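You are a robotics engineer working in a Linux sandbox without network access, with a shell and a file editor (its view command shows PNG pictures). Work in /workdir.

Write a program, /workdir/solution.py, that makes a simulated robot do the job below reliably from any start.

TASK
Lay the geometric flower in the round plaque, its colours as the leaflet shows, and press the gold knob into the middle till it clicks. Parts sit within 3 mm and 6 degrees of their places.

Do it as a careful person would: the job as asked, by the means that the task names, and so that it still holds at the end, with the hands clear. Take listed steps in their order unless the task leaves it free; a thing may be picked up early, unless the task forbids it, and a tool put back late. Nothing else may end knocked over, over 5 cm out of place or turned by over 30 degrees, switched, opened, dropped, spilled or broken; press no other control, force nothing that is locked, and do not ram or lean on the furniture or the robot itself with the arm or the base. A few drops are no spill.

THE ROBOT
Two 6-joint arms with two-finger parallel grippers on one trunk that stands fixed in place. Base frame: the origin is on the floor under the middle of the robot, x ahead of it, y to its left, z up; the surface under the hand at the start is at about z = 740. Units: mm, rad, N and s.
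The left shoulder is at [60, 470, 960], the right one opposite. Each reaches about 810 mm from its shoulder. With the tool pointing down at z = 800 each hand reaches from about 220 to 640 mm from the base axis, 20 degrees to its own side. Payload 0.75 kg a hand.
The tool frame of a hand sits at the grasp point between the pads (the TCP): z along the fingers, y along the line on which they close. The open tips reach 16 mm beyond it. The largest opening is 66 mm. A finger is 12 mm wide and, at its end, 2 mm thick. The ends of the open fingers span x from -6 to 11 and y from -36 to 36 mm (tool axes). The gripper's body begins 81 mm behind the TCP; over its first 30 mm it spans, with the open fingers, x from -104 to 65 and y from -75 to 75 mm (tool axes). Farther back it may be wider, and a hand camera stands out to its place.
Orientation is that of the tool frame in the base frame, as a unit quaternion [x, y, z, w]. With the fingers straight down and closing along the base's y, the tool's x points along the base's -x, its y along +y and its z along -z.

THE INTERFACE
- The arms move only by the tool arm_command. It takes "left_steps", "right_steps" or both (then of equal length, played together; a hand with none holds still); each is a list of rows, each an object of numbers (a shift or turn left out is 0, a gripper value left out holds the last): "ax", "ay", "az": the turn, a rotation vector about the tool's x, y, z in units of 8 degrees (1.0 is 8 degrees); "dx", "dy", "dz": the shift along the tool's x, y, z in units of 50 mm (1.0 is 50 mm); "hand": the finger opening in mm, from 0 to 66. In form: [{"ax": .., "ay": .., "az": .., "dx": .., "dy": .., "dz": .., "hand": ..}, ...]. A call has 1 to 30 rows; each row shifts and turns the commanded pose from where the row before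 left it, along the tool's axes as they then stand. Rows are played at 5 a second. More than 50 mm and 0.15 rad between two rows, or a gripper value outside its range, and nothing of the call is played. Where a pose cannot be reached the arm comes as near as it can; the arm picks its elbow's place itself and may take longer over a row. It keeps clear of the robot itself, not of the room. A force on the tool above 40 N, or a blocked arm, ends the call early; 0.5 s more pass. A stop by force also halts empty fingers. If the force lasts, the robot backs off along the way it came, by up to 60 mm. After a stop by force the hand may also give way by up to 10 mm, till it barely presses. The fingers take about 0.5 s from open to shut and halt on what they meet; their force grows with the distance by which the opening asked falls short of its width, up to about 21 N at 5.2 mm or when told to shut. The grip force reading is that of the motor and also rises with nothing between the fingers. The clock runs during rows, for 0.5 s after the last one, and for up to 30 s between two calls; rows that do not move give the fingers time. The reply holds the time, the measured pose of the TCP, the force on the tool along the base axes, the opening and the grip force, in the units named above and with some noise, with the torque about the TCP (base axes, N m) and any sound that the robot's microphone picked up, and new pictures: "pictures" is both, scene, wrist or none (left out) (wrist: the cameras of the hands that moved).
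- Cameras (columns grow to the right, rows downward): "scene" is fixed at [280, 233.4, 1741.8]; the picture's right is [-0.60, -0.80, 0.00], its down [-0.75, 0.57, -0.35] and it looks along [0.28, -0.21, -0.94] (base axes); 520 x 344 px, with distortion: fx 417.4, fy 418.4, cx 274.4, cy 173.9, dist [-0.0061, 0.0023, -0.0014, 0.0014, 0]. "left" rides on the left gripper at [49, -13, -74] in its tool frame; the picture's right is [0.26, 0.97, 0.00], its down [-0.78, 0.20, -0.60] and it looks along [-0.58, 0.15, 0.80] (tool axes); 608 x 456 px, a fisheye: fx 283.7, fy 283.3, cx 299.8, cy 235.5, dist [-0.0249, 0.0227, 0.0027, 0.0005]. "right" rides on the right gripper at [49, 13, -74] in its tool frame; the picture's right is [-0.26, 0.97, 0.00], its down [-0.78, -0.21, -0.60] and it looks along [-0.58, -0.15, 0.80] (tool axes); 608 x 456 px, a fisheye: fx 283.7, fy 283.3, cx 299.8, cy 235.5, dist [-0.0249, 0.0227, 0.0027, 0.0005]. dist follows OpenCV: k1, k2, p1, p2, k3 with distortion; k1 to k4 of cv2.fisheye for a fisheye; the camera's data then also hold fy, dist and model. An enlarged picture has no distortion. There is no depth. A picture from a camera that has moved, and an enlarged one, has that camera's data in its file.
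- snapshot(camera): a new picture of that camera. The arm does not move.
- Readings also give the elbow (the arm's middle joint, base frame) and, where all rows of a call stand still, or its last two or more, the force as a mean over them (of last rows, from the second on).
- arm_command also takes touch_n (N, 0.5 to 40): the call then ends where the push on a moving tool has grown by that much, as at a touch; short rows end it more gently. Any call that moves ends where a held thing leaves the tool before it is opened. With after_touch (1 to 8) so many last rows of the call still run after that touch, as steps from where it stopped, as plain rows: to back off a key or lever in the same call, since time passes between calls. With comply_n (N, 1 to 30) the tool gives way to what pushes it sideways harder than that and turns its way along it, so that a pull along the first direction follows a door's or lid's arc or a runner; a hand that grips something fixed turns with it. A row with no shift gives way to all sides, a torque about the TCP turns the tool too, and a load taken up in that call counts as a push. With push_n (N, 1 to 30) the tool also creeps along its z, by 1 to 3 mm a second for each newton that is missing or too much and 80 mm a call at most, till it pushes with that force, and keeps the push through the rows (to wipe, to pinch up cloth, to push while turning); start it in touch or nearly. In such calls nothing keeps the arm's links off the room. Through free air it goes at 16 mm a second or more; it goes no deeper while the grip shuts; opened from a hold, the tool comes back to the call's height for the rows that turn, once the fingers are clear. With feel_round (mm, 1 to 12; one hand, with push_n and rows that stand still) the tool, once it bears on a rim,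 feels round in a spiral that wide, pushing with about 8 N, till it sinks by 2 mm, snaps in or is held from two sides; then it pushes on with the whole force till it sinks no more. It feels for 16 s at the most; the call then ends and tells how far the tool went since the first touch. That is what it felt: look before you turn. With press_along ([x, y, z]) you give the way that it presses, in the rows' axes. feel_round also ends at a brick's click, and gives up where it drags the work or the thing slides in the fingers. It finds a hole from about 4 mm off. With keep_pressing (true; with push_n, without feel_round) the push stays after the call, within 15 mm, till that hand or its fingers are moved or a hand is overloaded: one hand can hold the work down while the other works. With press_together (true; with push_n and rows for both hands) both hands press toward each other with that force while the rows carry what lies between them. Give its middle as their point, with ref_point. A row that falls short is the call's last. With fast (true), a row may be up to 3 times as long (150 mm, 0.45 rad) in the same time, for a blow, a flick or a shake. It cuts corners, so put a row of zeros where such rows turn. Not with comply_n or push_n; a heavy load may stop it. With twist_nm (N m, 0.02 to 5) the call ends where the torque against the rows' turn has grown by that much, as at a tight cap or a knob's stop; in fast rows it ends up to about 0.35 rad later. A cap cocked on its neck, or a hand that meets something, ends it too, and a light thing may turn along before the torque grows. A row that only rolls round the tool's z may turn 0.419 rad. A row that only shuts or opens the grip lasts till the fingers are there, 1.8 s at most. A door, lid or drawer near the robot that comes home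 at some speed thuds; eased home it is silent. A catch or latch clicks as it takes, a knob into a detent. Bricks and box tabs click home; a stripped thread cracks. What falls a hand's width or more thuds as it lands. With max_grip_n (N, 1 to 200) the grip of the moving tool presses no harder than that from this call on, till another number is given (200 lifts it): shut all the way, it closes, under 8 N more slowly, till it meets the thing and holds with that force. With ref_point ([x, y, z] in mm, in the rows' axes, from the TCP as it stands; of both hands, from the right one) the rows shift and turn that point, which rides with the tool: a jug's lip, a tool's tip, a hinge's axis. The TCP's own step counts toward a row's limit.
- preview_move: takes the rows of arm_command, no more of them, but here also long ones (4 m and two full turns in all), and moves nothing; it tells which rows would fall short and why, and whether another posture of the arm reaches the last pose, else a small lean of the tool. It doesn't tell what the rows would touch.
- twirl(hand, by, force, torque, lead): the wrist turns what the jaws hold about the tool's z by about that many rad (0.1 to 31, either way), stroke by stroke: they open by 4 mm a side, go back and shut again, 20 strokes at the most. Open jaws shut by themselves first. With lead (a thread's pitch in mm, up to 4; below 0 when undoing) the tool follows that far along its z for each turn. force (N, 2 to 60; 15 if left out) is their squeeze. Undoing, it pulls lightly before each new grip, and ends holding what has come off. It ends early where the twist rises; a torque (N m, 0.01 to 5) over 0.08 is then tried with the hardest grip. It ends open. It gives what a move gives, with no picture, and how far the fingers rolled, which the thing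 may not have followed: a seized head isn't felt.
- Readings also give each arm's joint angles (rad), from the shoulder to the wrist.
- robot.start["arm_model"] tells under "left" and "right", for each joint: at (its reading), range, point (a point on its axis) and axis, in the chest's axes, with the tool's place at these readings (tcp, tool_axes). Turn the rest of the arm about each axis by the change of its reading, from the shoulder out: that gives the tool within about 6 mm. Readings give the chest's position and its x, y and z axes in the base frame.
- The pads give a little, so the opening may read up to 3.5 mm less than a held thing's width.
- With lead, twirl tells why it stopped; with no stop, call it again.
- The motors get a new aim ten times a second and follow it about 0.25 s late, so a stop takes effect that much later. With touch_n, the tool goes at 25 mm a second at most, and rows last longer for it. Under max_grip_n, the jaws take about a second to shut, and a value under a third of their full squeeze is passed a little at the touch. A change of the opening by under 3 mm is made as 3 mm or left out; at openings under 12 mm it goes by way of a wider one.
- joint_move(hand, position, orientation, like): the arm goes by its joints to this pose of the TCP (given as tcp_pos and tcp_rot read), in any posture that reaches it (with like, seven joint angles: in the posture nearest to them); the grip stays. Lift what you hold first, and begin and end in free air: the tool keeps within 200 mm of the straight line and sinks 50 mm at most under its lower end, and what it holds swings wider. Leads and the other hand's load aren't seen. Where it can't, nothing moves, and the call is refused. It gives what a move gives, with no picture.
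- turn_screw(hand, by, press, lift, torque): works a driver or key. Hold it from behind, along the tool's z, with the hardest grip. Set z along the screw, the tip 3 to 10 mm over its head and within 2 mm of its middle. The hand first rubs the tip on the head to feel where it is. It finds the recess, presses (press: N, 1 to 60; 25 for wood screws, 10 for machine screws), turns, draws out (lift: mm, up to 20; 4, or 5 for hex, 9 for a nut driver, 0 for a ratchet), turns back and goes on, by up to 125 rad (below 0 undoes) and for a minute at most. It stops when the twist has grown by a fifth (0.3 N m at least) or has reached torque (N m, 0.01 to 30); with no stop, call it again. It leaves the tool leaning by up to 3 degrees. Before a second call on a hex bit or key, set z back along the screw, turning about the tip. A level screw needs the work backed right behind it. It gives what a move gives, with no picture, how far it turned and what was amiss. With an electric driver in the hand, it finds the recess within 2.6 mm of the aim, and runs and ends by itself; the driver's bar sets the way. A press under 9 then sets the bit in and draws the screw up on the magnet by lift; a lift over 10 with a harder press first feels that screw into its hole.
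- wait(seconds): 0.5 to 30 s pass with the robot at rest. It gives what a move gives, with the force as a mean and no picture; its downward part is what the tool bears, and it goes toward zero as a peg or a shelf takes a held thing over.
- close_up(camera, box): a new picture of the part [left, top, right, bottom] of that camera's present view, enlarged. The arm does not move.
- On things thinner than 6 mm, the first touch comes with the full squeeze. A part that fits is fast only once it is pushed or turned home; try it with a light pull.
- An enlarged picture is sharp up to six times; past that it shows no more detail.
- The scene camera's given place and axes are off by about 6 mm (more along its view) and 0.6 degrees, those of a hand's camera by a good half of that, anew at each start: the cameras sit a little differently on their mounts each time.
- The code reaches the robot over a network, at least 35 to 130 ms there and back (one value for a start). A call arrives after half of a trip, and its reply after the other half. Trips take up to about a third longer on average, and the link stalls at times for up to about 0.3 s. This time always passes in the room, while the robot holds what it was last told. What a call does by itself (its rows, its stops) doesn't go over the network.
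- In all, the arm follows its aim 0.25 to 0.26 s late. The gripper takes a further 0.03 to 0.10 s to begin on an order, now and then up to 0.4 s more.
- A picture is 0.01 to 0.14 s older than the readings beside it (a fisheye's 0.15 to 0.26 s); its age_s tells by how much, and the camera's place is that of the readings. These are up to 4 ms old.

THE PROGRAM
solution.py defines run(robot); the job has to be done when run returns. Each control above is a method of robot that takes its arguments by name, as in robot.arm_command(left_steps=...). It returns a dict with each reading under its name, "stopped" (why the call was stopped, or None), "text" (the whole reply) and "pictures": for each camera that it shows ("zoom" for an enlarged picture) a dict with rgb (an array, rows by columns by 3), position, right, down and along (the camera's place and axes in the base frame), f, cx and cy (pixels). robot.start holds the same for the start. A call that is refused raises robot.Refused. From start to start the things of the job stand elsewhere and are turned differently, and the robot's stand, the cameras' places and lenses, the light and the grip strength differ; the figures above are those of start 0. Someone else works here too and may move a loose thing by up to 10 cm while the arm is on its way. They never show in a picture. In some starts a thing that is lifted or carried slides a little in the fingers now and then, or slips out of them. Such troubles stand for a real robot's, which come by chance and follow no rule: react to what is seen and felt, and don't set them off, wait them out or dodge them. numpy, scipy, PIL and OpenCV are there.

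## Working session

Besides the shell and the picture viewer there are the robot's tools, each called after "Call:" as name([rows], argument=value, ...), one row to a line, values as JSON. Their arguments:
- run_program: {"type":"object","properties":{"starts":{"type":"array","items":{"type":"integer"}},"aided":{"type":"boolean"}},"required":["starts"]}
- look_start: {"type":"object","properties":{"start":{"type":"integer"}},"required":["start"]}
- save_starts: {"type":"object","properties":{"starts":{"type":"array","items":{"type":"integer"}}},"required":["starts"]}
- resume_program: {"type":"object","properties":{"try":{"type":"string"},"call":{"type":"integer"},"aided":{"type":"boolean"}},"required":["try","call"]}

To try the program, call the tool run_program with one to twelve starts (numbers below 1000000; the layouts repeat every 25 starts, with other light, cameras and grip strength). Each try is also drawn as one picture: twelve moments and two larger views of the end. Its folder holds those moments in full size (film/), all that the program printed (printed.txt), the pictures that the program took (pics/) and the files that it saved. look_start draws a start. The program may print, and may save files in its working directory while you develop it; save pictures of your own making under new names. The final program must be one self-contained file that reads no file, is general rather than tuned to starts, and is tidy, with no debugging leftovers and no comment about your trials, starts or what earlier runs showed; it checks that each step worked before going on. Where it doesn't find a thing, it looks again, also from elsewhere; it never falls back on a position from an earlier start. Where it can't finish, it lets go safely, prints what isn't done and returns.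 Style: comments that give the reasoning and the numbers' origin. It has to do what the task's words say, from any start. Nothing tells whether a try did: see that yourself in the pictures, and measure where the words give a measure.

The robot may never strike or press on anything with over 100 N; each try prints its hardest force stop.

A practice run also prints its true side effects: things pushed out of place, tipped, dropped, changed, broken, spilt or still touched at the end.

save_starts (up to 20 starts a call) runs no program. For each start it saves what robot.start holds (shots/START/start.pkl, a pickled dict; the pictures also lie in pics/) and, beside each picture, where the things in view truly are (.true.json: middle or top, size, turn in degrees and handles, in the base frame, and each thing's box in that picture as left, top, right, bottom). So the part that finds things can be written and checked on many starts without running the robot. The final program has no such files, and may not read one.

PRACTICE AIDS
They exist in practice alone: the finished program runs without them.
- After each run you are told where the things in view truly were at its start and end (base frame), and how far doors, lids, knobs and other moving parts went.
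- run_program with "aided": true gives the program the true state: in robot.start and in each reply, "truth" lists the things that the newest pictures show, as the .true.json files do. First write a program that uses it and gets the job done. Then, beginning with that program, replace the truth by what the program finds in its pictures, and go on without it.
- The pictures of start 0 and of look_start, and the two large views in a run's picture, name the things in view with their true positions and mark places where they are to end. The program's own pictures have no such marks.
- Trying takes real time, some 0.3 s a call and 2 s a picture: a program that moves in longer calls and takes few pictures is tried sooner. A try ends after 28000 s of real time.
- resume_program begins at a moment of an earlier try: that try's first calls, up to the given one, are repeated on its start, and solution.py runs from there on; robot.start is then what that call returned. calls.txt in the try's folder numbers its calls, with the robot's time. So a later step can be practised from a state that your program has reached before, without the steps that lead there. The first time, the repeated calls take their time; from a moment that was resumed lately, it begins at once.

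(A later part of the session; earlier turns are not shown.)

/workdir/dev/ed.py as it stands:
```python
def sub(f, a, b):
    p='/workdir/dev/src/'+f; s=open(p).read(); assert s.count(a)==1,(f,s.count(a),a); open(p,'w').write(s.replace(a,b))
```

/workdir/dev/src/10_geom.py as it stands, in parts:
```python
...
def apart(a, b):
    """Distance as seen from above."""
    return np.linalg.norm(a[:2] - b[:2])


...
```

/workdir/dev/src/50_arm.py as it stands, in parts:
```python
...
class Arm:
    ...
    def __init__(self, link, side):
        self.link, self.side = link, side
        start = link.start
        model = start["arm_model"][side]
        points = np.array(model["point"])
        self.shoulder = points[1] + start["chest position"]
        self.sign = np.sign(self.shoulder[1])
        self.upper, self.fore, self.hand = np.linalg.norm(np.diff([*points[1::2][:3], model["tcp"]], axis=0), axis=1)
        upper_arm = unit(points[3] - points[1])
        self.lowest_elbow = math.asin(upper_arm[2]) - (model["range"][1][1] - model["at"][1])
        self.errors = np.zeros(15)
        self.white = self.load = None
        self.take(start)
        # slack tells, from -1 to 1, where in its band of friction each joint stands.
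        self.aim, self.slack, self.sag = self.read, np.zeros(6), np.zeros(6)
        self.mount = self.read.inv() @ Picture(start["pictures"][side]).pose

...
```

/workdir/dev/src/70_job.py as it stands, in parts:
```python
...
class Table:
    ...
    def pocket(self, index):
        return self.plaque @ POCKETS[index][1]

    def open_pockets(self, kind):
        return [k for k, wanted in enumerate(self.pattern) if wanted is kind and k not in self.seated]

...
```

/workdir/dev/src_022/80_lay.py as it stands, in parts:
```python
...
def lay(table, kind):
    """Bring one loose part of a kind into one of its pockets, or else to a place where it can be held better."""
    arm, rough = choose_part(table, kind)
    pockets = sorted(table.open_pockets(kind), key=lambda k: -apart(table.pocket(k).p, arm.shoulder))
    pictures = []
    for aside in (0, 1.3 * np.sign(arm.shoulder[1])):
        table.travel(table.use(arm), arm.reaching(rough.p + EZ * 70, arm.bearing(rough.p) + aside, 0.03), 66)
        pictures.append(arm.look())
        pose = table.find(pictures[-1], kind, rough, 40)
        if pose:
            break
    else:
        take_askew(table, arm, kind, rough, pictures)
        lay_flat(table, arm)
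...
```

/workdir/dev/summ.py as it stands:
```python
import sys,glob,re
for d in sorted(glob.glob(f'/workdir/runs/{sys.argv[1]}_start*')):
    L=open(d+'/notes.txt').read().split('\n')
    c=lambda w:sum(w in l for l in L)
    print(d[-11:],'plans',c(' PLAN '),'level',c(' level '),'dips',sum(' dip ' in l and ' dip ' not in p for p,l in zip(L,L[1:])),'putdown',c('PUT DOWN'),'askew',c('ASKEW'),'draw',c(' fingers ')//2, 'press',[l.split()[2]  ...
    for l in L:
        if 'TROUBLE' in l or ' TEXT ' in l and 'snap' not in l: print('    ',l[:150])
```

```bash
                return flattened(seen), picture
        raise Trouble("the plaque is not in sight")

    def survey(self):
        """Fold the arms away, find the plaque and the loose parts, and check the laid ones."""
        self.plaque, picture = self.find_plaque()
        self.seated = {k for k in self.seated
                       if self.clicked and self.pattern[k] is KNOB or lies_in(picture, self.pattern[k], self.pocket(k))}
        self.wood, self.loose = self.scene.wood(self.plaque), []
        self.add_loose(self.scene.parts(), self.scene.whole.pose.p)
        self.stale = False

    def add_loose(self, parts, eye):
        """Note parts that were spotted as if on a board. On the plaque they are 15 mm higher, so nearer to the eye."""
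        for kind, pose in parts:
            view = eye - pose(EZ * kind.height / 2)
            higher = pose.shifted(view * 15 / view[2])
            if apart(higher.p, self.plaque.p) < PLAQUE_RADIUS:
                pose = higher
            if not self.is_laid(pose) and all(apart(pose.p, other.p) > SAME_PLACE for _, other in self.loose):
                self.loose.append((kind, pose))

    def find(self, picture, kind, rough, reach):
        """The pose of a part within reach of a rough one, as a hand's camera sees it; or None.

        A right fit agrees on three quarters of the edge or more, a wrong one on less than half.
        """
        xs, ys = (rough.p[k] + np.array([-reach - 40, reach + 40]) for k in (0, 1))
        spotted = [pose for other, pose, _ in spot_parts(picture, kind.colour, xs, ys, self.support(rough.p))
                   if other is kind]
        best, most, enough = None, 0.55, 0.78 if kind.round else 0.87
        for pose in [rough] + sorted(spotted, key=lambda pose: apart(pose.p, rough.p)):
            # A fit that began far off may stop half way; a second one from there ends it.
            for _ in range(1 if kind.round else 2):
                # A part that was found where it was expected is not given up for a clearer one beside it.
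                limit = SAME_PLACE if best and most > 0.7 else reach
                if most < enough and apart(pose.p, rough.p) < min(reach, limit):
                    pose, share = measure_part(picture, kind, pose)
                    note('find', kind.name, f1(pose.p), f1(eul(pose)), f2(share))
                    # A free tilt lets a wrong fit match more edge, so it has to show more.
                    share -= 0.17 * (pose.tilt > 0.06)
                    if share > most and not self.is_laid(pose):
                        best, most = pose, share
        keep('find', pic=picture, name=kind.name, rough=rough, best=best, share=most)
        return best

    def miss(self, kind, place, what):
        """The trouble to raise when a part can't be taken here; next time another one is tried first."""
        self.missed.append(place)
        return Trouble(f"a {kind.name} {what}")

    def see_plaque(self, picture):
        """The plaque as this hand's picture has it. Used as it is, it cancels what is left of the arm's errors."""
        plaque = see_plaque(picture, self.plaque, (0, 25), self.seated)
        if plaque is None:
            keep('noplaque', pic=picture, plaque=self.plaque, seated=list(self.seated))
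            raise Trouble("the plaque is not where it was seen")
        self.plaque = flattened(plaque)
        return plaque
EOF
cat > 75_slide.py <<'EOF'
# ---------------------------------------------------------------- Moving the plaque

def segment_distances(points, a, b):
    s = np.clip((points - a) @ (b - a) / ((b - a) @ (b - a) + 1e-9), 0, 1)
    return np.linalg.norm(points - a - s[:, None] * (b - a), axis=1)


def arm_for(table, kind):
    """The arm on whose side most loose parts of a kind lie."""
    return table.left if sum(pose.p[1] for other, pose in table.loose if other is kind) > 0 else table.right


def working_place(table):
    """Where the plaque should lie for the arms to reach all pockets, with a free way there.

    At x = 362 the hands that work at its near rim just keep clear of the robot's stand.
    """
    obstacles = np.vstack([table.wood] + [pose(lifted(kind.outline))[:, :2] for kind, pose in table.loose])
    rings = [(arm_for(table, kind), WIDE_RING if kind.turns == 1 else SLIM_RING + 20) for kind in KINDS]

    def cost(goal):
        gap = segment_distances(obstacles, table.plaque.p[:2], goal).min(initial=999) - PLAQUE_RADIUS
        return max(apart(goal, arm.shoulder) + ring for arm, ring in rings) + 2 * max(0, 14 - gap)

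    goal = min((np.array([x, y], float) for x in range(362, 400, 6) for y in range(-60, 70, 5)), key=cost)
    return Pose.flat(*goal, PLAQUE_Z, table.plaque.yaw)


def pushing_pose(arm, tips, drawing):
    """For drawing, the hands turn their narrow camera sides to each other; for pushing, the cameras face the plaque."""
    return arm.tips_at(tips, arm.sign * (1.1 if drawing else 0.1), 0.06)


def set_fingers(table, spots, drawing):
    """Lower each hand's closed fingertips at its spot in the plaque's frame.

    For drawing they go onto a pocket's floor, for pushing half way down the rim.
    """
    plaque = table.plaque
    for arm, spot in zip(table.arms, spots):
        table.unpark(arm)
        table.travel(arm, pushing_pose(arm, plaque(spot) + EZ * 50, drawing), grip=66)
    for arm, spot in zip(table.arms, spots):
        arm.steer(pushing_pose(arm, plaque(spot) + EZ * 28, drawing))
        seen = table.see_plaque(arm.look())
        if apart(seen.p, plaque.p) > 20:
            raise Trouble("the plaque has been moved")
        top = pushing_pose(arm, seen(spot), drawing)
        arm.steer(top.shifted(EZ * 16), grip=0)
        if drawing:
            arm.steer(top.shifted(-EZ * POCKET_DEPTH), force=-3 * EZ, step=5)
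        else:
            arm.steer(top.shifted(-EZ * PLAQUE_HEIGHT / 2), force=NO_FORCE, step=5)
        note('fingers', f1(arm.pose.p - top.p), f1(arm.lag), f1(math.degrees(math.pi - arm.pose.tilt)))
        if arm.pose.p[2] > top.p[2] - POCKET_DEPTH / 2:
            raise Trouble("the fingers came down on the plaque's top")


def slide(table, goal, drawing):
    """Move the plaque to a goal with both hands' fingertips, against its friction of about 15 N.

    One arm alone is too soft across its plane for that; two brace each other. They still trail by
    centimetres, so each stroke adds what is missing. It ends early if a finger rides up or an arm is held back.
    """
    arms = table.arms

    def tips():
        return np.array([arm.pose(FINGERTIP) for arm in arms])

    starts = tips()
    ways = (goal @ table.plaque.inv())(starts) - starts
    ways += 10 * unit(ways)  # the room between the fingers and what they push on
    # Pushing runs along the arms' stiff planes, where long strokes would drive the force up to the robot's stop.
    stroke = 25 if drawing else 11
    length = np.linalg.norm(ways, axis=1).max()
    leans = [pushing_pose(arm, start, drawing).R for arm, start in zip(arms, starts)]
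    for count in range(int(1.7 * length / stroke) + 6):
        now = tips()
        done, risen = ((now - starts) * ways).sum() / (ways * ways).sum() * length, (now - starts)[:, 2]
        forces = np.array([arm.force for arm in arms])
        note('slide', f1(done), f1(now), [(f1(a.lag), f1(a.force)) for a in arms])
        if done > length - 3 or max(np.linalg.norm(arm.lag) for arm in arms) > 62 or risen.max() > 7:
            break
        wanted = starts + ways * min(1, (done + stroke) / length)
        # The plaque fixes the distance between the hands, so they are moved as one rigid body.
        spin = wrap(heading(wanted[0] - wanted[1]) - heading(now[0] - now[1]))
        strokes = (wanted - now).mean(0) + 0.5 * spin * np.cross(EZ, now - now.mean(0))
        if drawing:
            # The first pull lifts the fingers by 2 mm; to press them down any further would only add friction.
            strokes[:, 2] = -1.0 * (count < 2)
        else:
            # The strokes shrink as the force nears the robot's stop at 40 N. An arm that pushes outward also
            # bears down, which adds to the plaque's friction: the aim rises to keep that near 5 N.
            strokes *= np.clip((36 - np.linalg.norm(forces, axis=1).max()) / 14, 0.3, 1)
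            strokes[:, 2] = np.clip(0.25 * (forces[:, 2] - 5) - 0.3 * risen, -1.5, 2)
        moves = {}
        for k, arm in enumerate(arms):
            lean = pushing_pose(arm, wanted[k], drawing).R
            change, leans[k] = turn_vector(lean @ leans[k].T), lean
            moves[arm] = [Pose(turn(s * change) @ arm.aim.R, arm.aim(FINGERTIP) + s * strokes[k]) @ Pose(p=-FINGERTIP)
                          for s in (1 / 3, 2 / 3, 1)]
        play(moves, rest=2)
    # The load is taken off before the fingers rise, or they would spring forward.
    play({arm: arm.route(arm.aim, arm.read.shifted(-3 * unit(way)), 15) for arm, way in zip(arms, ways)}, rest=2)
    play({arm: [arm.aim.shifted(EZ * z) for z in (15, 30, 45, 60)] for arm in arms})
    table.stale = True


def draw_in(table):
    """Draw the plaque to its working place by two empty outer pockets. True once it is there, or as near as it gets."""
    plaque = table.plaque
    if not table.drawn:
        table.home, table.goal = plaque, working_place(table)
    travel = table.goal.p - plaque.p
    spots = [POCKETS[k][1]([8, 0, 0]) for k in range(6, 12) if k not in table.seated]
    pairs = [(a, b) for a in spots for b in spots if (plaque(a) - plaque(b))[1] > 150]  # a hand is 150 mm wide
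    note('DRAW', f1(plaque.p), f1(math.degrees(plaque.yaw)), 'goal', f1(table.goal.p), f1(math.degrees(table.goal.yaw)))
    # Each further draw gains less, so the goal widens.
    there = np.linalg.norm(travel) < 15 + 10 * table.drawn and abs(wrap(plaque.yaw - table.goal.yaw)) < 0.3
    if there or not pairs or table.draws >= 6:
        return True
    table.draws += 1

    def cost(pair):
        """The arms pull best side by side and at about 530 mm from their shoulders."""
        points = plaque(pair) + travel / 2
        return sum(abs(apart(p, arm.shoulder) - 530) for p, arm in zip(points, table.arms)) + 0.3 * np.ptp(points[:, 0])

    set_fingers(table, min(pairs, key=cost), drawing=True)
    table.drawn += 1
    slide(table, table.goal, drawing=True)
    return False


def push_back(table):
    """Push the plaque back to where it was found. True once it is there, well within the task's 5 cm."""
    if table.home is None or apart(table.home.p, table.plaque.p) < 35:
        return True
    travel = table.home.p - table.plaque.p
    note('BACK', f1(table.plaque.p), f1(math.degrees(table.plaque.yaw)), 'home', f1(table.home.p), f1(math.degrees(table.home.yaw)))
    if abs(heading(travel)) > 1.2:
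        raise Trouble("the plaque lies beside or beyond its place, where the hands cannot push it from")
    # At 50 degrees to each side the fingers cradle the disc, and each arm pushes along its stiff plane.
    behind = math.pi + np.clip(0.6 * heading(travel), -0.3, 0.3) - table.plaque.yaw
    set_fingers(table, [(PLAQUE_RADIUS + 14) * level(behind + side) for side in (-0.87, 0.87)], drawing=False)
    slide(table, table.plaque.shifted(travel), drawing=False)
    return False
EOF
cat > 80_lay.py <<'EOF'
# ---------------------------------------------------------------- Laying the parts

BETWEEN_FINGERS = [170, 70, 430, 330]  # the box of a hand's picture that shows a held part


class Load:
    """A part in a hand: its pose in the tool's frame, where it lay, and whether it has run into something."""

    def __init__(self, kind, pose, origin):
        self.kind, self.pose, self.origin, self.bumped = kind, pose, origin, False


def is_holding(arm):
    return arm.load is not None and arm.width > 10  # no part is thinner than 16 mm


def same_turn(kind, pose, yaw):
    """The same part, with its frame turned by its symmetry to lie nearest to this yaw."""
    off = wrap(yaw - pose.yaw)
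    return pose @ Pose.flat(0, 0, 0, off if kind.round else off - wrap(off, 2 * math.pi / kind.turns))


def pick(table, arm, kind, pose, grasp):
    """Take a part and lift it. A last look from 22 mm above the grasp leaves little room for the arm's errors."""
    table.travel(arm, pose @ grasp.approach, 66)
    arm.steer((pose @ grasp.approach).shifted(EZ * 22), step=12)
    seen = table.find(arm.look(), kind, pose, 15)
    if seen is None:
        raise table.miss(kind, pose.p, "is not where it was seen")
    seen = same_turn(kind, seen, pose.yaw)
    if abs(wrap(seen.yaw - pose.yaw)) > 0.25:
        raise Trouble(f"a {kind.name} has been turned")
    target = seen @ grasp.approach
    if not arm.reaches(target, 0.015):
        # Only a changed tilt can cause this, and the tilt is the least certain part of the pose.
        target = Pose(pose.R, seen.p) @ grasp.approach
    arm.steer(target.shifted(EZ * 14), grip=grasp.opening)
    arm.steer(target, step=5)
    note('pick err', f1(arm.pose.p - target.p))
    if np.linalg.norm(arm.pose.p - target.p) > 1.8:
        arm.steer(target, force=NO_FORCE)
        note('pick err', f1(arm.pose.p - target.p))
    if arm.pose.p[2] > target.p[2] + 3.5:
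        raise table.miss(kind, pose.p, "or something beside it is under a finger")
    middle = arm.pose.inv()(seen([0, 0, TIP_HEIGHT]))
    arm.set_grip(0)
    note('width', arm.width)
    # The pads give by up to 3.5 mm.
    if not kind.width - 5 < arm.width < (60 if grasp.lengthwise else kind.width + 3):
        raise table.miss(kind, pose.p, "did not come between the fingers")
    R = grasp.hold.R.T
    arm.load = Load(kind, Pose(R, (middle * [1, grasp.lengthwise, 1]) - R @ EZ * TIP_HEIGHT), seen)
    table.lift(arm)


def see_load(arm):
    """Measure anew how the part sits: it may have slid."""
    load = arm.load
    if not is_holding(arm):
        raise Trouble(f"a {load.kind.name} slipped out of the fingers")
    picture = arm.look(BETWEEN_FINGERS)
    pose, share = measure_held(picture, load.kind, load.pose, load.bumped)
    note('held', f1(pose.p), f1((load.pose.inv() @ pose).p), f1(eul(load.pose.inv() @ pose)), f2(share))
    keep('held', pic=picture, name=load.kind.name, expected=load.pose, held=pose, share=share)
    if share > 0.5:
        load.pose = pose


def insert(table, arm, seat):
    """Bring the held part to the floor of its pocket, by the seat's way. Returns whether it went in.

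    Part and plaque are measured by the same camera from the same place, so the camera's errors cancel.
    """
    nose = EX * seat.nose * seat.length

    def tool(*stage):
        return plaque @ seat.pose(*stage) @ arm.load.pose.inv()

    def part():
        return (plaque @ seat.place).inv() @ arm.pose @ arm.load.pose

    def point():
        return part()(nose) - nose

    def hover(height, slack):
        for _ in range(4):
            note('hover', f1(point()), f1(eul(part())))
            if apart(arm.pose.p, tool(1, 1, -height).p) < slack:
                return True
            arm.steer(tool(1, 1, -height))
        return apart(arm.pose.p, tool(1, 1, -height).p) < slack + 0.7

    plaque = table.plaque
    table.travel(arm, tool(1, 1, -20))
    see_load(arm)
    plaque = table.see_plaque(arm.look())
    # The laid parts stand 11 mm high, with 4 mm or more between them and the next one.
    if not hover(18, 4):
        return False
    arm.steer(tool(1, 1, -4))
    see_load(arm)
    plaque = table.see_plaque(arm.look())
    if not hover(4, 1.3):
        return False
    arm.load.bumped = True
    # The point dips in and is pushed forward. A few newtons guide the part, and do not turn it in the pads.
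    ahead = (plaque @ seat.place).R[:, 0] * seat.nose
    arm.steer(tool(1, 1, min(3.5, seat.tilt * seat.length)), force=NO_FORCE, step=3)
    note('dip  ', f1(point()), f1(eul(part())), f1(arm.force))
    if point()[2] > -1.2:
        arm.steer(tool(1, 1, 3), force=-1.5 * EZ)
        note('dip  ', f1(point()), f1(eul(part())), f1(arm.force))
    arm.steer(tool(1, 0, 4), force=2.5 * ahead - 1.5 * EZ, step=2)
    note('ahead', f1(point()), f1(eul(part())), f1(arm.force))
    for down in (3, 6):
        if apart(point(), np.zeros(2)) > 5:
            return False  # the point has not caught in the pocket's corner
        arm.steer(tool(0.75, 0, 5), tool(0.5, 0, POCKET_DEPTH), force=2.5 * ahead - down * EZ, step=2)
        note('half ', f1(point()), f1(part().p), f1(eul(part())), f1(arm.force))
        if part().p[2] < -POCKET_DEPTH / 2:
            break
    if apart(point(), np.zeros(2)) > 3.5:
        return False
    arm.steer(tool(0.25, 0, POCKET_DEPTH), tool(0, 0, POCKET_DEPTH), force=ahead - 5 * EZ)
    note('level', f1(part().p), f1(eul(part())), f1(arm.force))
    # With one end on the rim, its middle stays half a pocket's depth too high.
    return part().p[2] < -POCKET_DEPTH / 2 - 0.5


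SPINS = sorted(np.arange(-6, 7) * 0.5, key=abs)


def free_spots(table, arm):
    """Bare places on the table near an arm: first those well off the plaque, which may have been moved."""
    spots = [np.array([x, y * arm.sign, TABLE_Z]) for x in range(280, 420, 25) for y in range(170, 440, 25)]
    # A part reaches 37 mm from its middle, and the open fingers as far.
    spots = [spot for spot in spots
             if apart(spot, table.plaque.p) > PLAQUE_RADIUS + 60 and apart(spot, arm.shoulder) > 310
             and np.linalg.norm(table.wood - spot[:2], axis=1).min(initial=99) > 40
             and all(apart(spot, pose.p) > 75 for _, pose in table.loose)]
    return sorted(spots, key=lambda spot: (apart(spot, table.plaque.p) < PLAQUE_RADIUS + 130, apart(spot, arm.pose.p)))


def put_down(table, arm):
    """Lay the held part where the arm can take it with an upright hand, or else where it lay."""
    load, arm.load = arm.load, None
    hold, yaw = load.pose.inv(), (arm.pose @ load.pose).yaw - arm.bearing(arm.pose.p)
    places = (Pose.flat(*spot, yaw + spin + arm.bearing(spot)) for spot in free_spots(table, arm) for spin in SPINS)
    place = next((p for p in places if arm.reaches(p @ hold, 0.1) and body_is_clear(p @ hold, TABLE_Z + 20)),
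                 load.origin)
    note('PUT DOWN', f1(place.p))
    table.travel(arm, place @ hold)
    arm.steer((place @ hold).shifted(EZ * 8))
    arm.steer(place @ hold, force=-2 * EZ, step=4)
    table.let_go(arm)
    table.loose.append((load.kind, place))


def take_askew(table, arm, kind, rough, pictures):
    """Take a part that lies on its side or leans on something, across the narrow way of its patch of colour."""
    floor = table.support(rough.p)
    patch = find_patch(pictures, kind.colour, np.r_[rough.p[:2], floor + 10], table.known_parts())
    keep('patch', pics=pictures, name=kind.name, rough=rough, patch=patch)
    trouble = table.miss(kind, rough.p, "is not where it was seen")
    if patch is None:
        raise trouble
    middle, yaw, width = patch
    bearing = arm.bearing(middle)
    target = arm.tips_at(np.r_[middle[:2], floor + 9], bearing + wrap(yaw - bearing, math.pi), 0.03)
    note('ASKEW', kind.name, f1(middle), f1(math.degrees(yaw)), f1(width))
    table.travel(arm, target, min(66, width + 22))
    arm.steer(target.shifted(EZ * 32))
    arm.steer(target.shifted(EZ * 16))
    if arm.feel_down(16):
        arm.steer(arm.pose.shifted(EZ * 2), force=NO_FORCE)
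    arm.set_grip(0)
    note('width', arm.width)
    arm.load = Load(kind, target.inv() @ Pose.flat(*middle[:2], floor, yaw), rough)
    if not is_holding(arm):
        raise trouble
    arm.steer(raised(arm.pose, CARRY_Z + 10), step=12)


def lay_flat(table, arm):
    """Set such a part down on the bare table, where it can be found again lying flat.

    Held by its faces, it is let go at a lean of 43 degrees: a petal on its side tips over from 34 degrees on.
    """
    lean = 0.75 if arm.width < PART_HEIGHT + 4 else 0.0

    def is_clear(tool):
        low = [point for point in tool(GRIPPER_BODY) if point[2] < TABLE_Z + 50]
        return (arm.reaches(tool, 0.15) and arm.reaches(raised(tool, CARRY_Z + 10), 0.15)
                and all(apart(point, table.plaque.p) > PLAQUE_RADIUS + 30 for point in low)
                and all(apart(point, pose.p) > 60 for point in low for _, pose in table.loose))

    tools = (Pose(tool_axes(arm.bearing(spot) + spin) @ turn(EX * side * lean), spot + EZ * 8) @ Pose(p=-FINGERTIP)
             for spot in free_spots(table, arm) for spin in SPINS for side in (1, -1))
    tool = next(filter(is_clear, tools), None)
    if tool is None:
        raise Trouble("there is no room to lay a part down")
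    note('LAY FLAT', f1(tool(FINGERTIP)), lean, f1(eul(tool)), f1(math.degrees(arm.roll(tool))))
    arm.steer(raised(tool, CARRY_Z + 10), step=30)
    arm.steer(tool.shifted(EZ * 24))
    arm.feel_down(26)
    arm.steer(arm.pose, force=NO_FORCE)
    arm.set_grip(arm.width + 9)
    arm.load = None
    arm.steer(arm.pose @ Pose(p=-35 * EZ))
    table.stale = True


def check_seat(table, arm, kind, seat):
    """Look at a laid part slantwise and across its length, as that shows an end left on the rim."""
    place = table.plaque @ seat.place
    bearing = arm.bearing(place.p)
    yaw = bearing + wrap(place.yaw + math.pi / 2 - bearing, math.pi)
    table.travel(arm, arm.tips_at(place.p - 45 * level(yaw) + EZ * (CARRY_Z - PLAQUE_Z), yaw, 0.03), 66)
    picture = arm.look()
    place = table.see_plaque(picture) @ seat.place
    # With one side on the hole's rim, the knob leans by 12 degrees or more.
    askew = kind.round and (place.inv() @ measure_part(picture, kind.sunk, place)[0]).tilt > 0.12
    if askew or not lies_in(picture, kind, place):
        raise Trouble(f"a {kind.name} does not lie in its pocket")


def choose_part(table, kind):
    """Take a loose part off the list, and name its arm: one on the plaque first, else the nearest."""
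    def misses(pose):
        return sum(apart(pose.p, place) < SAME_PLACE for place in table.missed)

    def candidates():
        return [pose for other, pose in table.loose if other is kind]

    if all(misses(pose) > 1 for pose in candidates()):
        for picture in table.lookouts():
            spotted = spot_parts(picture, kind.colour, WORK_X, picture.pose.p[1] + np.array([-260, 260]), BOARD_Z)
            table.add_loose([(other, pose) for other, pose, _ in spotted], picture.pose.p)
            if any(misses(pose) <= 1 for pose in candidates()):
                break
    if not candidates():
        raise Trouble(f"no loose {kind.name} is in sight")
    arm = table.hands[kind]
    rough = min(candidates(), key=lambda pose: (misses(pose), -table.support(pose.p), apart(pose.p, arm.shoulder)))
    table.loose = [(other, pose) for other, pose in table.loose if pose is not rough]
    # Farther across than this, a part is beyond the arm's reach.
    return (table.other(arm) if rough.p[1] * arm.sign < -170 else arm), rough


def plan_grasp(table, arm, kind, pose):
    """The grasp for a part, and the seat that it leads into; no seat if the part has to be laid down nearer first."""
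    plans = []
    # The far pockets leave least choice of grasp, so they get the near parts, which leave most.
    for rank, index in enumerate(sorted(table.open_pockets(kind), key=lambda k: -apart(table.pocket(k).p, arm.shoulder))):
        seats = all_seats(kind, index)
        grasp, direct, cost = choose_grasp(arm, kind, pose, table.known_parts(), table.plaque, seats)
        covered = any(apart(other.p, table.pocket(index).p) < 35 for _, other in table.loose)
        plans.append((cost + 0.5 * rank + 9 * covered, grasp, direct, seats))
    cost, grasp, direct, seats = min(plans, key=lambda plan: plan[0])
    if grasp is None:
        raise table.miss(kind, pose.p, "lies out of reach")
    note('PLAN', kind.name, 'pocket', seats[0].index, 'direct', direct, 'lengthwise', grasp.lengthwise, f2(grasp.key), 'cost', f1(cost), 'opening', f1(grasp.opening))
    return grasp, best_seat(arm, table.plaque, seats, grasp.hold) if direct else None


def lay(table, kind):
    """Bring one loose part of a kind into one of its pockets, or else to a place where it can be held better."""
    arm, rough = choose_part(table, kind)
    pictures = []
    # The part is looked for from 70 mm above, and if need be once more from the side.
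    for aside in (0, 1.3 * arm.sign):
        table.travel(table.use(arm), arm.reaching(rough.p + EZ * 70, arm.bearing(rough.p) + aside, 0.03), 66)
        pictures.append(arm.look())
        pose = table.find(pictures[-1], kind, rough, 70)
        if pose:
            break
    else:
        take_askew(table, arm, kind, rough, pictures)
        lay_flat(table, arm)
        return
    # If what was found is a neighbour, the part that was looked for takes its place on the list.
    table.loose = [(other, rough if other is kind and apart(place.p, pose.p) < SAME_PLACE else place)
                   for other, place in table.loose]
    grasp, seat = plan_grasp(table, arm, kind, pose)
    pick(table, arm, kind, pose, grasp)
    if kind is KNOB:
        table.clicks_before_knob = table.link.clicks
    if not (seat and any(insert(table, arm, seat) for _ in range(3))):
        put_down(table, arm)
        return
    table.let_go(arm)
    if not (kind is KNOB and table.clicked):
        check_seat(table, arm, kind, seat)
    table.seated.add(seat.index)


KNOB_TOP = PART_HEIGHT + Knob.DOME - POCKET_DEPTH


def press_knob(table):
    """Press on the seated knob with closed fingertips, harder and harder, till it clicks. True if it has."""
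    if table.clicked:
        return True
    arm = table.use(min(table.arms, key=lambda arm: (arm in table.parked, apart(table.plaque.p, arm.shoulder))))
    table.travel(arm, arm.tips_at(table.plaque.p + EZ * 50, None, 0.1), 66)
    dome = arm.tips_at(table.see_plaque(arm.look())(EZ * KNOB_TOP), None, 0.1)
    arm.steer(dome.shifted(EZ * 12), grip=0)
    for _ in range(3):
        arm.steer(dome.shifted(EZ * 5))
        if apart(arm.pose.p, dome.p) < 1.5:
            break
    arm.steer(dome, force=-3 * EZ, step=3)
    note('dome', f1(arm.pose.p - dome.p), f1(arm.force))
    touch = arm.pose
    # Push fits take 5 to 45 N, and the robot stops by itself at 40. Fingers that sink by 8 mm have slid off the dome.
    for force in range(8, 44, 5):
        arm.steer(touch, force=-force * EZ)
        note('press', force, f1(arm.pose.p - dome.p), f1(arm.force), table.link.clicks)
        if table.clicked or arm.pose.p[2] < touch.p[2] - 8:
            break
    table.let_go(arm)
    table.stale = True
    return table.clicked
EOF
cat > 90_run.py <<'EOF'
# ---------------------------------------------------------------- The job

def free_hands(table):
    """Lay down what a hand still holds, and bring the fingers clear of the work."""
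    for arm in table.arms:
        if is_holding(arm):
            put_down(table, arm)
        elif arm not in table.parked:
            table.let_go(arm)


def persist(table, tries, step, *arguments):
    """Repeat a step till it says that it is done. After any trouble, free the hands and look afresh."""
    reason = "a step did not come to its end"
    for _ in range(tries):
        try:
            if table.stale:
                free_hands(table)
                table.survey()
            if step(table, *arguments):
                return
        except FAULTS as trouble:
            print("Looking again:", trouble)
            note('TROUBLE', trouble, '' if isinstance(trouble, Trouble) else __import__('traceback').format_exc())
            reason, table.stale = str(trouble), True
    raise Trouble(reason)


def read_leaflet(table):
    """Learn which colour belongs in which pocket. The plaque looks the same after a sixth of a turn."""
    y = table.plaque.p[1]

    def pictures():
        yield table.scene.look(leaflet_plane(y)([(up, across, 0) for up in PAGE_X for across in PAGE_Y]))
        yield table.scene.look()
        yield from table.lookouts()

    for picture in pictures():
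        flower = read_flower(picture, y)
        if flower:
            yaw, table.pattern = flower
            table.plaque = nearest_turn(table.plaque, yaw)
            table.hands = {kind: arm_for(table, kind) for kind in KINDS}
            return True
    raise Trouble("the leaflet cannot be read")


def calibrate_arm(table, arm):
    calibrate(table.use(arm), table.plaque)
    return True


def lay_next(table, kinds):
    """Lay one more part, in the leaflet's order: the inner ring, the outer one, the knob. True when none is left."""
    kind = next((kind for kind in kinds if table.open_pockets(kind)), None)
    if kind is None:
        return True
    if draw_in(table):
        lay(table, kind)
    return False


def make_flower(table):
    persist(table, 4, read_leaflet)
    for arm in table.arms:
        persist(table, 4, calibrate_arm, arm)
    # Each part may take three rounds or so. The looks from above between the stages check all pockets again,
    # and what has come out is laid anew.
    table.stale = True
    persist(table, 45, lay_next, PETALS)
    table.stale = True
    persist(table, 14, lay_next, KINDS)
    persist(table, 4, press_knob)
    persist(table, 8, lay_next, KINDS)


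def put_back(table):
    table.stale = True
    persist(table, 5, push_back)


def withdraw(table):
    """Whatever went before, the hands end empty and folded away."""
    free_hands(table)
    for arm in table.arms:
        if arm not in table.parked:
            table.park(arm)


def run(robot):
    table = Table(robot)
    for stage, failure in ((make_flower, "Giving up"), (put_back, "The plaque is not back in its place"),
                           (withdraw, "The hands may not be clear")):
        try:
            stage(table)
        except FAULTS as trouble:
            print(f"{failure}: {trouble}")
    missing = [kind.name for kind in KINDS for _ in table.open_pockets(kind)]
    if missing or not table.pattern:
        print("Not laid:", ", ".join(missing) or "all parts")
    if not table.clicked:
        print("The knob has not clicked.")
    elif not missing:
        print("The flower is laid and the knob has clicked.")
EOF
cd ..
cat > build.py <<'EOF'
import glob,sys,re
def source(upto=99,extra=(),clean=False):
    fs=[f for f in sorted(glob.glob('/workdir/dev/src/*.py')) if int(f.split('/')[-1][:2])<=upto]
    s='\n\n\n'.join(open(f).read().strip('\n') for f in fs+list(extra))+'\n'
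    if clean: s=''.join(l for l in s.splitlines(True) if not re.match(r'\s*(note|keep)\(',l))
    return s
if __name__=='__main__':
    a=sys.argv[1:]
    s=source(clean=True) if a==['clean'] else source(int(a[0]),a[1:])
    compile(s,'solution.py','exec')
    open('/workdir/solution.py','w').write(s)
EOF
python3 build.py clean; awk 'length>120{print FILENAME": "FNR": "length}' ../solution.py; wc ../solution.py; cat und.py; python3 und.py; python3 -c "import pyflakes" ; cd ..; python3 -c "import solution"
```

```text
../solution.py: 1845: 122
 2016 13030 95770 ../solution.py
import ast,builtins,sys
src=open('/workdir/solution.py').read(); t=ast.parse(src)
names={n.id for n in ast.walk(t) if isinstance(n,ast.Name) and isinstance(n.ctx,ast.Load)}
stored={n.id for n in ast.walk(t) if isinstance(n,ast.Name) and isinstance(n.ctx,ast.Store)}
funcs={n.name for n in ast.walk(t) if isinstance(n,(ast.FunctionDef,ast.ClassDef))}
defs=stored|funcs|{n.name for n in ast.walk(t) if isinstance(n,ast.ExceptHandler)}|{a.arg for n in ast.walk(t) if isinstance(n,ast.arguments) for a in n.args+[x for x in (n.vararg,n.kwarg) if x]}|{(a.asname or a.name) for n in ast.walk(t) if isinstance(n,(ast.Import,ast.ImportFrom)) for a in n.names}|set(dir(builtins))
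attrs={n.attr for n in ast.walk(t) if isinstance(n,ast.Attribute) and isinstance(n.ctx,ast.Load)}
sattrs={n.attr for n in ast.walk(t) if isinstance(n,ast.Attribute) and isinstance(n.ctx,ast.Store)}
own={n.attr for n in ast.walk(t) if isinstance(n,ast.Attribute) and isinstance(n.value,ast.Name) and n.value.id in('self','table','arm','kind','seat','grasp','picture','load')}
print('undefined',names-defs,'| unknown attrs',own-sattrs-funcs,'| unused',sorted(x for x in (funcs|stored|sattrs)-names-attrs if not x.startswith('_')))
undefined set() | unknown attrs {'DOME', 'BALL', 'RING'} | unused ['run']Traceback (most recent call last):
  File "<string>", line 1, in <module>
    import pyflakes
ModuleNotFoundError: No module named 'pyflakes'
```

```bash
cd /workdir/dev; python3 - <<'EOF'
from ed import sub
sub('50_arm.py','''np.diff([*points[1::2][:3], model["tcp"]], axis=0)''','''np.diff([*points[[1, 3, 5]], model["tcp"]], axis=0)''')
sub('80_lay.py','''    for rank, index in enumerate(sorted(table.open_pockets(kind), key=lambda k: -apart(table.pocket(k).p, arm.shoulder))):
''','''    pockets = sorted(table.open_pockets(kind), key=lambda k: -apart(table.pocket(k).p, arm.shoulder))
    for rank, index in enumerate(pockets):
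''')
EOF
python3 build.py 99 dbg.py; python3 und.py
```

```text
undefined set() | unknown attrs {'BALL', 'DOME', 'RING'} | unused ['truth']
```

Call:
run_program(starts=[0,1,2,5])

```text
start 0: the program ran to its end; ended at 779 s after 510 calls; force stops 0; side effects: none; picture: runs/023_start0/film.png
truly, at the start (base frame, mm): round plaque middle [558.0, -5.0, 751.0], turned -90.0 degrees; yellow petal middle [479.0, 334.0, 754.0], turned 2.0 degrees; teal petal middle [474.0, 270.0, 754.0], turned -10.0 degrees; yellow petal middle [625.0, 314.0, 754.0], turned -158.0 degrees; teal petal middle [468.0, 206.0, 754.0], turned -2.0 degrees; yellow petal middle [653.0, 242.0, 754.0], turned 95.0 degrees; teal petal middle [641.0, 158.0, 754.0], turned -172.0 degrees; blue petal middle [475.0, -181.0, 754.0], turned -151.0 degrees; green petal middle [520.0, -277.0, 754.0], turned -88.0 degrees; blue petal middle [589.0, -201.0, 754.0], turned -8.0 degrees; green petal middle [493.0, -360.0, 754.0], turned -129.0 degrees; blue petal middle [621.0, -378.0, 752.0], turned 101.0 degrees; green petal middle [663.0, -243.0, 754.0], turned -127.0 degrees; gold knob middle [579.0, 258.0, 756.0], turned 131.0 degrees; slim petal board middle [543.0, 264.0, 743.0], turned -95.0 degrees
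truly, at the end (base frame, mm): round plaque middle [540.0, -6.0, 751.0], turned -89.0 degrees; yellow petal middle [540.0, -58.0, 765.0], turned -89.0 degrees; teal petal middle [584.0, -31.0, 765.0], turned 149.0 degrees; yellow petal middle [584.0, 20.0, 765.0], turned -149.0 degrees; teal petal middle [495.0, -32.0, 765.0], turned -149.0 degrees; yellow petal middle [494.0, 19.0, 765.0], turned 150.0 degrees; teal petal middle [539.0, 46.0, 765.0], turned 91.0 degrees; blue petal middle [584.0, -81.0, 765.0], turned -59.0 degrees; green petal middle [494.0, 69.0, 765.0], turned 121.0 degrees; blue petal middle [453.0, -7.0, 765.0], turned -180.0 degrees; green petal middle [626.0, -5.0, 765.0], turned 1.0 degrees; blue petal middle [582.0, 70.0, 765.0], turned 61.0 degrees; green petal middle [496.0, -82.0, 765.0], turned -119.0 degrees; gold knob middle [540.0, -6.0, 767.0], turned 102.0 degrees; slim petal board middle [543.0, 264.0, 743.0], turned -95.0 degrees; wide petal board middle [549.0, -265.0, 743.0], turned -90.0 degrees
The flower is laid and the knob has clicked.
calls 510 t 777.9

start 1: the program ran to its end; ended at 133 s after 87 calls; force stops 0; side effects: none; picture: runs/023_start1/film.png
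truly, at the start (base frame, mm): round plaque middle [508.0, -46.0, 751.0], turned -89.0 degrees; yellow petal middle [475.0, 295.0, 754.0], turned -152.0 degrees; teal petal middle [478.0, 205.0, 754.0], turned -5.0 degrees; yellow petal middle [638.0, 180.0, 754.0], turned -151.0 degrees; teal petal middle [478.0, 141.0, 754.0], turned 3.0 degrees; yellow petal middle [549.0, 199.0, 754.0], turned -42.0 degrees; teal petal middle [563.0, 284.0, 754.0], turned 147.0 degrees; blue petal middle [469.0, -250.0, 754.0], turned 26.0 degrees; green petal middle [441.0, -377.0, 753.0], turned 85.0 degrees; blue petal middle [594.0, -239.0, 754.0], turned -5.0 degrees; green petal middle [541.0, -398.0, 754.0], turned 44.0 degrees; blue petal middle [587.0, -307.0, 754.0], turned -108.0 degrees; green petal middle [674.0, -338.0, 754.0], turned -133.0 degrees; gold knob middle [639.0, 257.0, 756.0], turned -69.0 degrees; wide petal board middle [557.0, -306.0, 743.0], turned -87.0 degrees
truly, at the end (base frame, mm): round plaque middle [508.0, -46.0, 751.0], turned -89.0 degrees; yellow petal middle [475.0, 295.0, 754.0], turned -152.0 degrees; teal petal middle [478.0, 205.0, 754.0], turned -5.0 degrees; yellow petal middle [638.0, 180.0, 754.0], turned -151.0 degrees; teal petal middle [478.0, 141.0, 754.0], turned 3.0 degrees; yellow petal middle [549.0, 199.0, 754.0], turned -42.0 degrees; teal petal middle [563.0, 284.0, 754.0], turned 147.0 degrees; blue petal middle [469.0, -250.0, 754.0], turned 26.0 degrees; green petal middle [441.0, -377.0, 753.0], turned 85.0 degrees; blue petal middle [594.0, -239.0, 754.0], turned -5.0 degrees; green petal middle [541.0, -398.0, 754.0], turned 44.0 degrees; blue petal middle [587.0, -307.0, 754.0], turned -108.0 degrees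; green petal middle [674.0, -338.0, 754.0], turned -133.0 degrees; gold knob middle [639.0, 257.0, 756.0], turned -69.0 degrees; wide petal board middle [557.0, -306.0, 743.0], turned -87.0 degrees
Looking again: the plaque is not where it was seen
Looking again: the plaque is not where it was seen
Looking again: the plaque is not where it was seen
Looking again: the plaque is not where it was seen
Giving up: the plaque is not where it was seen
Not laid: yellow petal, yellow petal, yellow petal, teal petal, teal petal, teal petal, blue petal, blue petal, blue petal, green petal, green petal, green petal, gold knob
The knob has not clicked.
calls 87 t 131.9

start 2: the program ran to its end; ended at 1503 s after 1185 calls; force stops 0; side effects: none; picture: runs/023_start2/film.png
truly, at the start (base frame, mm): round plaque middle [523.0, 111.0, 751.0], turned -92.0 degrees; yellow petal middle [470.0, 438.0, 754.0], turned 9.0 degrees; teal petal middle [472.0, 374.0, 754.0], turned -3.0 degrees; yellow petal middle [647.0, 386.0, 754.0], turned -88.0 degrees; teal petal middle [474.0, 310.0, 754.0], turned 5.0 degrees; yellow petal middle [586.0, 361.0, 754.0], turned 101.0 degrees; teal petal middle [657.0, 462.0, 754.0], turned -35.0 degrees; blue petal middle [620.0, -82.0, 754.0], turned -161.0 degrees; green petal middle [522.0, -92.0, 754.0], turned 88.0 degrees; blue petal middle [425.0, -259.0, 752.0], turned -27.0 degrees; green petal middle [550.0, -240.0, 754.0], turned 170.0 degrees; blue petal middle [676.0, -230.0, 753.0], turned 175.0 degrees; green petal middle [594.0, -173.0, 754.0], turned 5.0 degrees; gold knob middle [648.0, 302.0, 756.0], turned 126.0 degrees; slim petal board middle [541.0, 376.0, 743.0], turned -88.0 degrees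; wide petal board middle [553.0, -173.0, 743.0], turned -89.0 degrees
truly, at the end (base frame, mm): round plaque middle [513.0, 110.0, 751.0], turned -87.0 degrees; yellow petal middle [515.0, 58.0, 765.0], turned -87.0 degrees; teal petal middle [558.0, 86.0, 765.0], turned -28.0 degrees; yellow petal middle [466.0, 134.0, 765.0], turned 152.0 degrees; teal petal middle [468.0, 81.0, 765.0], turned 33.0 degrees; yellow petal middle [556.0, 138.0, 765.0], turned 33.0 degrees; teal petal middle [742.0, 412.0, 748.0], turned -19.0 degrees; blue petal middle [620.0, -82.0, 754.0], turned -161.0 degrees; green petal middle [522.0, -92.0, 754.0], turned 88.0 degrees; blue petal middle [425.0, -259.0, 752.0], turned -27.0 degrees; green petal middle [550.0, -240.0, 754.0], turned 170.0 degrees; blue petal middle [676.0, -230.0, 753.0], turned 175.0 degrees; green petal middle [594.0, -173.0, 754.0], turned 5.0 degrees; gold knob middle [648.0, 302.0, 756.0], turned 126.0 degrees
Looking again: a teal petal is not where it was seen
Looking again: no loose teal petal is in sight
Looking again: no loose teal petal is in sight
Looking again: no loose teal petal is in sight
Looking again: no loose teal petal is in sight
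Looking again: no loose teal petal is in sight
Looking again: no loose teal petal is in sight
Looking again: no loose teal petal is in sight
Looking again: no loose teal petal is in sight
Looking again: no loose teal petal is in sight
Looking again: no loose teal petal is in sight
Looking again: no loose teal petal is in sight
Looking again: no loose teal petal is in sight
Looking again: no loose teal petal is in sight
Looking again: no loose teal petal is in sight
Looking again: no loose teal petal is in sight
Looking again: no loose teal petal is in sight
Looking again: no loose teal petal is in sight
Looking again: no loose teal petal is in sight
Looking again: no loose teal petal is in sight
Looking again: no loose teal petal is in sight
Looking again: no loose teal petal is in sight
Looking again: no loose teal petal is in sight
Looking again: no loose teal petal is in sight
Looking again: no loose teal petal is in sight
Looking again: no loose teal petal is in sight
Looking again: no loose teal petal is in sight
Looking again: no loose teal petal is in sight
Looking again: no loose teal petal is in sight
Looking again: no loose teal petal is in sight
Looking again: no loose teal petal is in sight
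Looking again: no loose teal petal is in sight
Looking again: no loose teal petal is in sight
Looking again: no loose teal petal is in sight
Looking again: no loose teal petal is in sight
Looking again: no loose teal petal is in sight
Looking again: no loose teal petal is in sight
Looking again: no loose teal petal is in sight
Giving up: no loose teal petal is in sight
Not laid: teal petal, blue petal, blue petal, blue petal, green petal, green petal, green petal, gold knob
The knob has not clicked.
calls 1185 t 1502.1

start 5: the program ran to its end; ended at 815 s after 522 calls; force stops 0; side effects: none; picture: runs/023_start5/film.png
truly, at the start (base frame, mm): round plaque middle [558.0, -55.0, 751.0], turned -90.0 degrees; yellow petal middle [485.0, 189.0, 754.0], turned -106.0 degrees; teal petal middle [375.0, 299.0, 748.0], turned 86.0 degrees; yellow petal middle [658.0, 314.0, 752.0], turned -176.0 degrees; teal petal middle [486.0, 132.0, 754.0], turned 6.0 degrees; yellow petal middle [656.0, 113.0, 754.0], turned -154.0 degrees; teal petal middle [556.0, 310.0, 752.0], turned 3.0 degrees; blue petal middle [478.0, -231.0, 754.0], turned -62.0 degrees; green petal middle [479.0, -321.0, 754.0], turned -174.0 degrees; blue petal middle [556.0, -233.0, 754.0], turned 0.0 degrees; green petal middle [461.0, -409.0, 754.0], turned -84.0 degrees; blue petal middle [655.0, -388.0, 754.0], turned 34.0 degrees; green petal middle [589.0, -315.0, 754.0], turned 4.0 degrees; gold knob middle [628.0, 240.0, 756.0], turned 52.0 degrees; slim petal board middle [552.0, 200.0, 743.0], turned -87.0 degrees; wide petal board middle [548.0, -315.0, 743.0], turned -90.0 degrees
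truly, at the end (base frame, mm): round plaque middle [539.0, -51.0, 751.0], turned -88.0 degrees; yellow petal middle [540.0, -103.0, 765.0], turned 92.0 degrees; teal petal middle [584.0, -75.0, 765.0], turned -28.0 degrees; yellow petal middle [492.0, -27.0, 765.0], turned 151.0 degrees; teal petal middle [494.0, -79.0, 765.0], turned -147.0 degrees; yellow petal middle [582.0, -23.0, 765.0], turned -146.0 degrees; teal petal middle [536.0, 1.0, 765.0], turned -88.0 degrees; blue petal middle [579.0, 27.0, 765.0], turned 62.0 degrees; green petal middle [491.0, 23.0, 765.0], turned 122.0 degrees; blue petal middle [585.0, -124.0, 765.0], turned -58.0 degrees; green petal middle [626.0, -47.0, 765.0], turned 2.0 degrees; blue petal middle [451.0, -55.0, 765.0], turned -178.0 degrees; green petal middle [498.0, -128.0, 765.0], turned -118.0 degrees; gold knob middle [539.0, -51.0, 767.0], turned 26.0 degrees; wide petal board middle [548.0, -315.0, 743.0], turned -90.0 degrees
The flower is laid and the knob has clicked.
calls 522 t 813.5
```

```bash
cd /workdir; python3 dev/summ.py 023 | uniq -f3 | head -20; cat runs/023_start1/notes.txt | cut -c1-170 | head -50; ls runs/023_start1/pics | head -40
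```

```text
/023_start0 plans 13 level 13 dips 13 putdown 0 askew 0 draw 2 press ['28']
/023_start1 plans 0 level 0 dips 0 putdown 0 askew 0 draw 0 press []
     22 TROUBLE the plaque is not where it was seen 
/023_start2 plans 6 level 5 dips 5 putdown 0 askew 0 draw 4 press []
     249 TROUBLE a teal petal is not where it was seen 
     275 TROUBLE no loose teal petal is in sight 
/023_start5 plans 14 level 13 dips 13 putdown 1 askew 0 draw 2 press ['8']
1 KEYS ['stopped', 'text', 'time_s', 'chest position', 'chest axes', 'pictures']
6 scene plaque 770 [506.0, -39.4, 773.7] [0.1, -0.3, -29.2]
11 leaflet 0.9 25.0 [-112.0, -145.0] [1.4, -1.39, 1.39, -1.48, 1.42, -1.53]
11 leaflet 0.9 25.0 [-112.0, -145.0] [1.95, 1.37, 1.89, 1.37, 1.9, 1.31]
14 plaque 30 581 [6.9, 39.8, -2.4] [3.5, 4.3, 10.6]
16 plaque 30 577 [24.9, 19.6, 5.7] [2.4, 4.2, 10.5]
18 plaque 30 511 [6.4, 34.3, -4.1] [3.4, 6.0, 10.9]
20 plaque 30 411 [-1.5, 31.3, -2.9] [3.2, 4.1, 10.5]
22 plaque 30 102 [17.2, 39.0, -0.9] [-0.2, 4.1, 7.7]
22 plaque 15 48 [-9.7, 3.9, -2.2] [0.1, 0.3, 22.8]
22 TROUBLE the plaque is not where it was seen 
26 scene plaque 773 [509.2, -43.6, 761.5] [-0.1, -0.0, 30.8]
33 plaque 30 575 [6.6, 40.3, -2.8] [3.5, 4.3, 10.6]
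35 plaque 30 579 [24.8, 19.8, 5.6] [2.5, 4.2, 10.5]
37 plaque 30 508 [6.4, 34.6, -3.9] [3.4, 6.0, 10.9]
39 plaque 30 414 [-1.6, 31.5, -2.9] [3.3, 4.0, 10.5]
41 plaque 30 98 [16.6, 38.4, -0.6] [-0.7, 4.2, 6.9]
41 plaque 15 45 [-9.0, 3.9, -3.0] [0.9, 1.1, 23.0]
41 TROUBLE the plaque is not where it was seen 
45 scene plaque 774 [509.2, -43.6, 761.6] [-0.1, -0.0, 30.8]
52 plaque 30 575 [6.1, 40.4, -2.2] [3.5, 4.4, 10.6]
54 plaque 30 582 [25.0, 19.8, 5.9] [2.5, 4.2, 10.5]
56 plaque 30 505 [6.4, 34.3, -3.9] [3.4, 6.0, 10.9]
58 plaque 30 416 [-1.9, 31.3, -2.7] [3.3, 4.1, 10.5]
60 plaque 30 98 [16.3, 38.7, -0.5] [-0.3, 4.2, 7.3]
60 plaque 15 56 [-9.9, 3.6, -2.8] [0.1, 0.4, 22.6]
60 TROUBLE the plaque is not where it was seen 
64 scene plaque 774 [509.2, -43.6, 761.6] [-0.1, -0.0, 30.8]
71 plaque 30 579 [6.6, 40.1, -2.6] [3.5, 4.4, 10.6]
73 plaque 30 574 [24.9, 19.5, 5.9] [2.4, 4.2, 10.6]
75 plaque 30 511 [6.3, 34.2, -3.9] [3.4, 6.0, 10.9]
77 plaque 30 414 [-1.7, 31.3, -2.7] [3.2, 4.1, 10.5]
79 plaque 30 57 [28.8, 27.3, -8.3] [-0.7, 1.1, 9.2]
79 plaque 15 51 [-10.5, 4.1, -2.2] [0.4, 0.4, 22.7]
79 TROUBLE the plaque is not where it was seen 
83 scene plaque 772 [509.2, -43.6, 761.5] [-0.1, -0.0, 30.8]
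000_left.json
000_left.png
000_right.json
000_right.png
000_scene.json
000_scene.png
006_scene.json
006_scene.png
007_zoom.json
007_zoom.png
008_scene.json
008_scene.png
009_zoom.json
009_zoom.png
010_zoom.json
010_zoom.png
011_zoom.json
011_zoom.png
012_zoom.json
012_zoom.png
016_left.json
016_left.png
019_left.json
019_left.png
022_left.json
022_left.png
025_left.json
025_left.png
027_left.json
027_left.png
031_scene.json
031_scene.png
032_zoom.json
032_zoom.png
033_scene.json
033_scene.png
034_zoom.json
034_zoom.png
035_zoom.json
035_zoom.png
```

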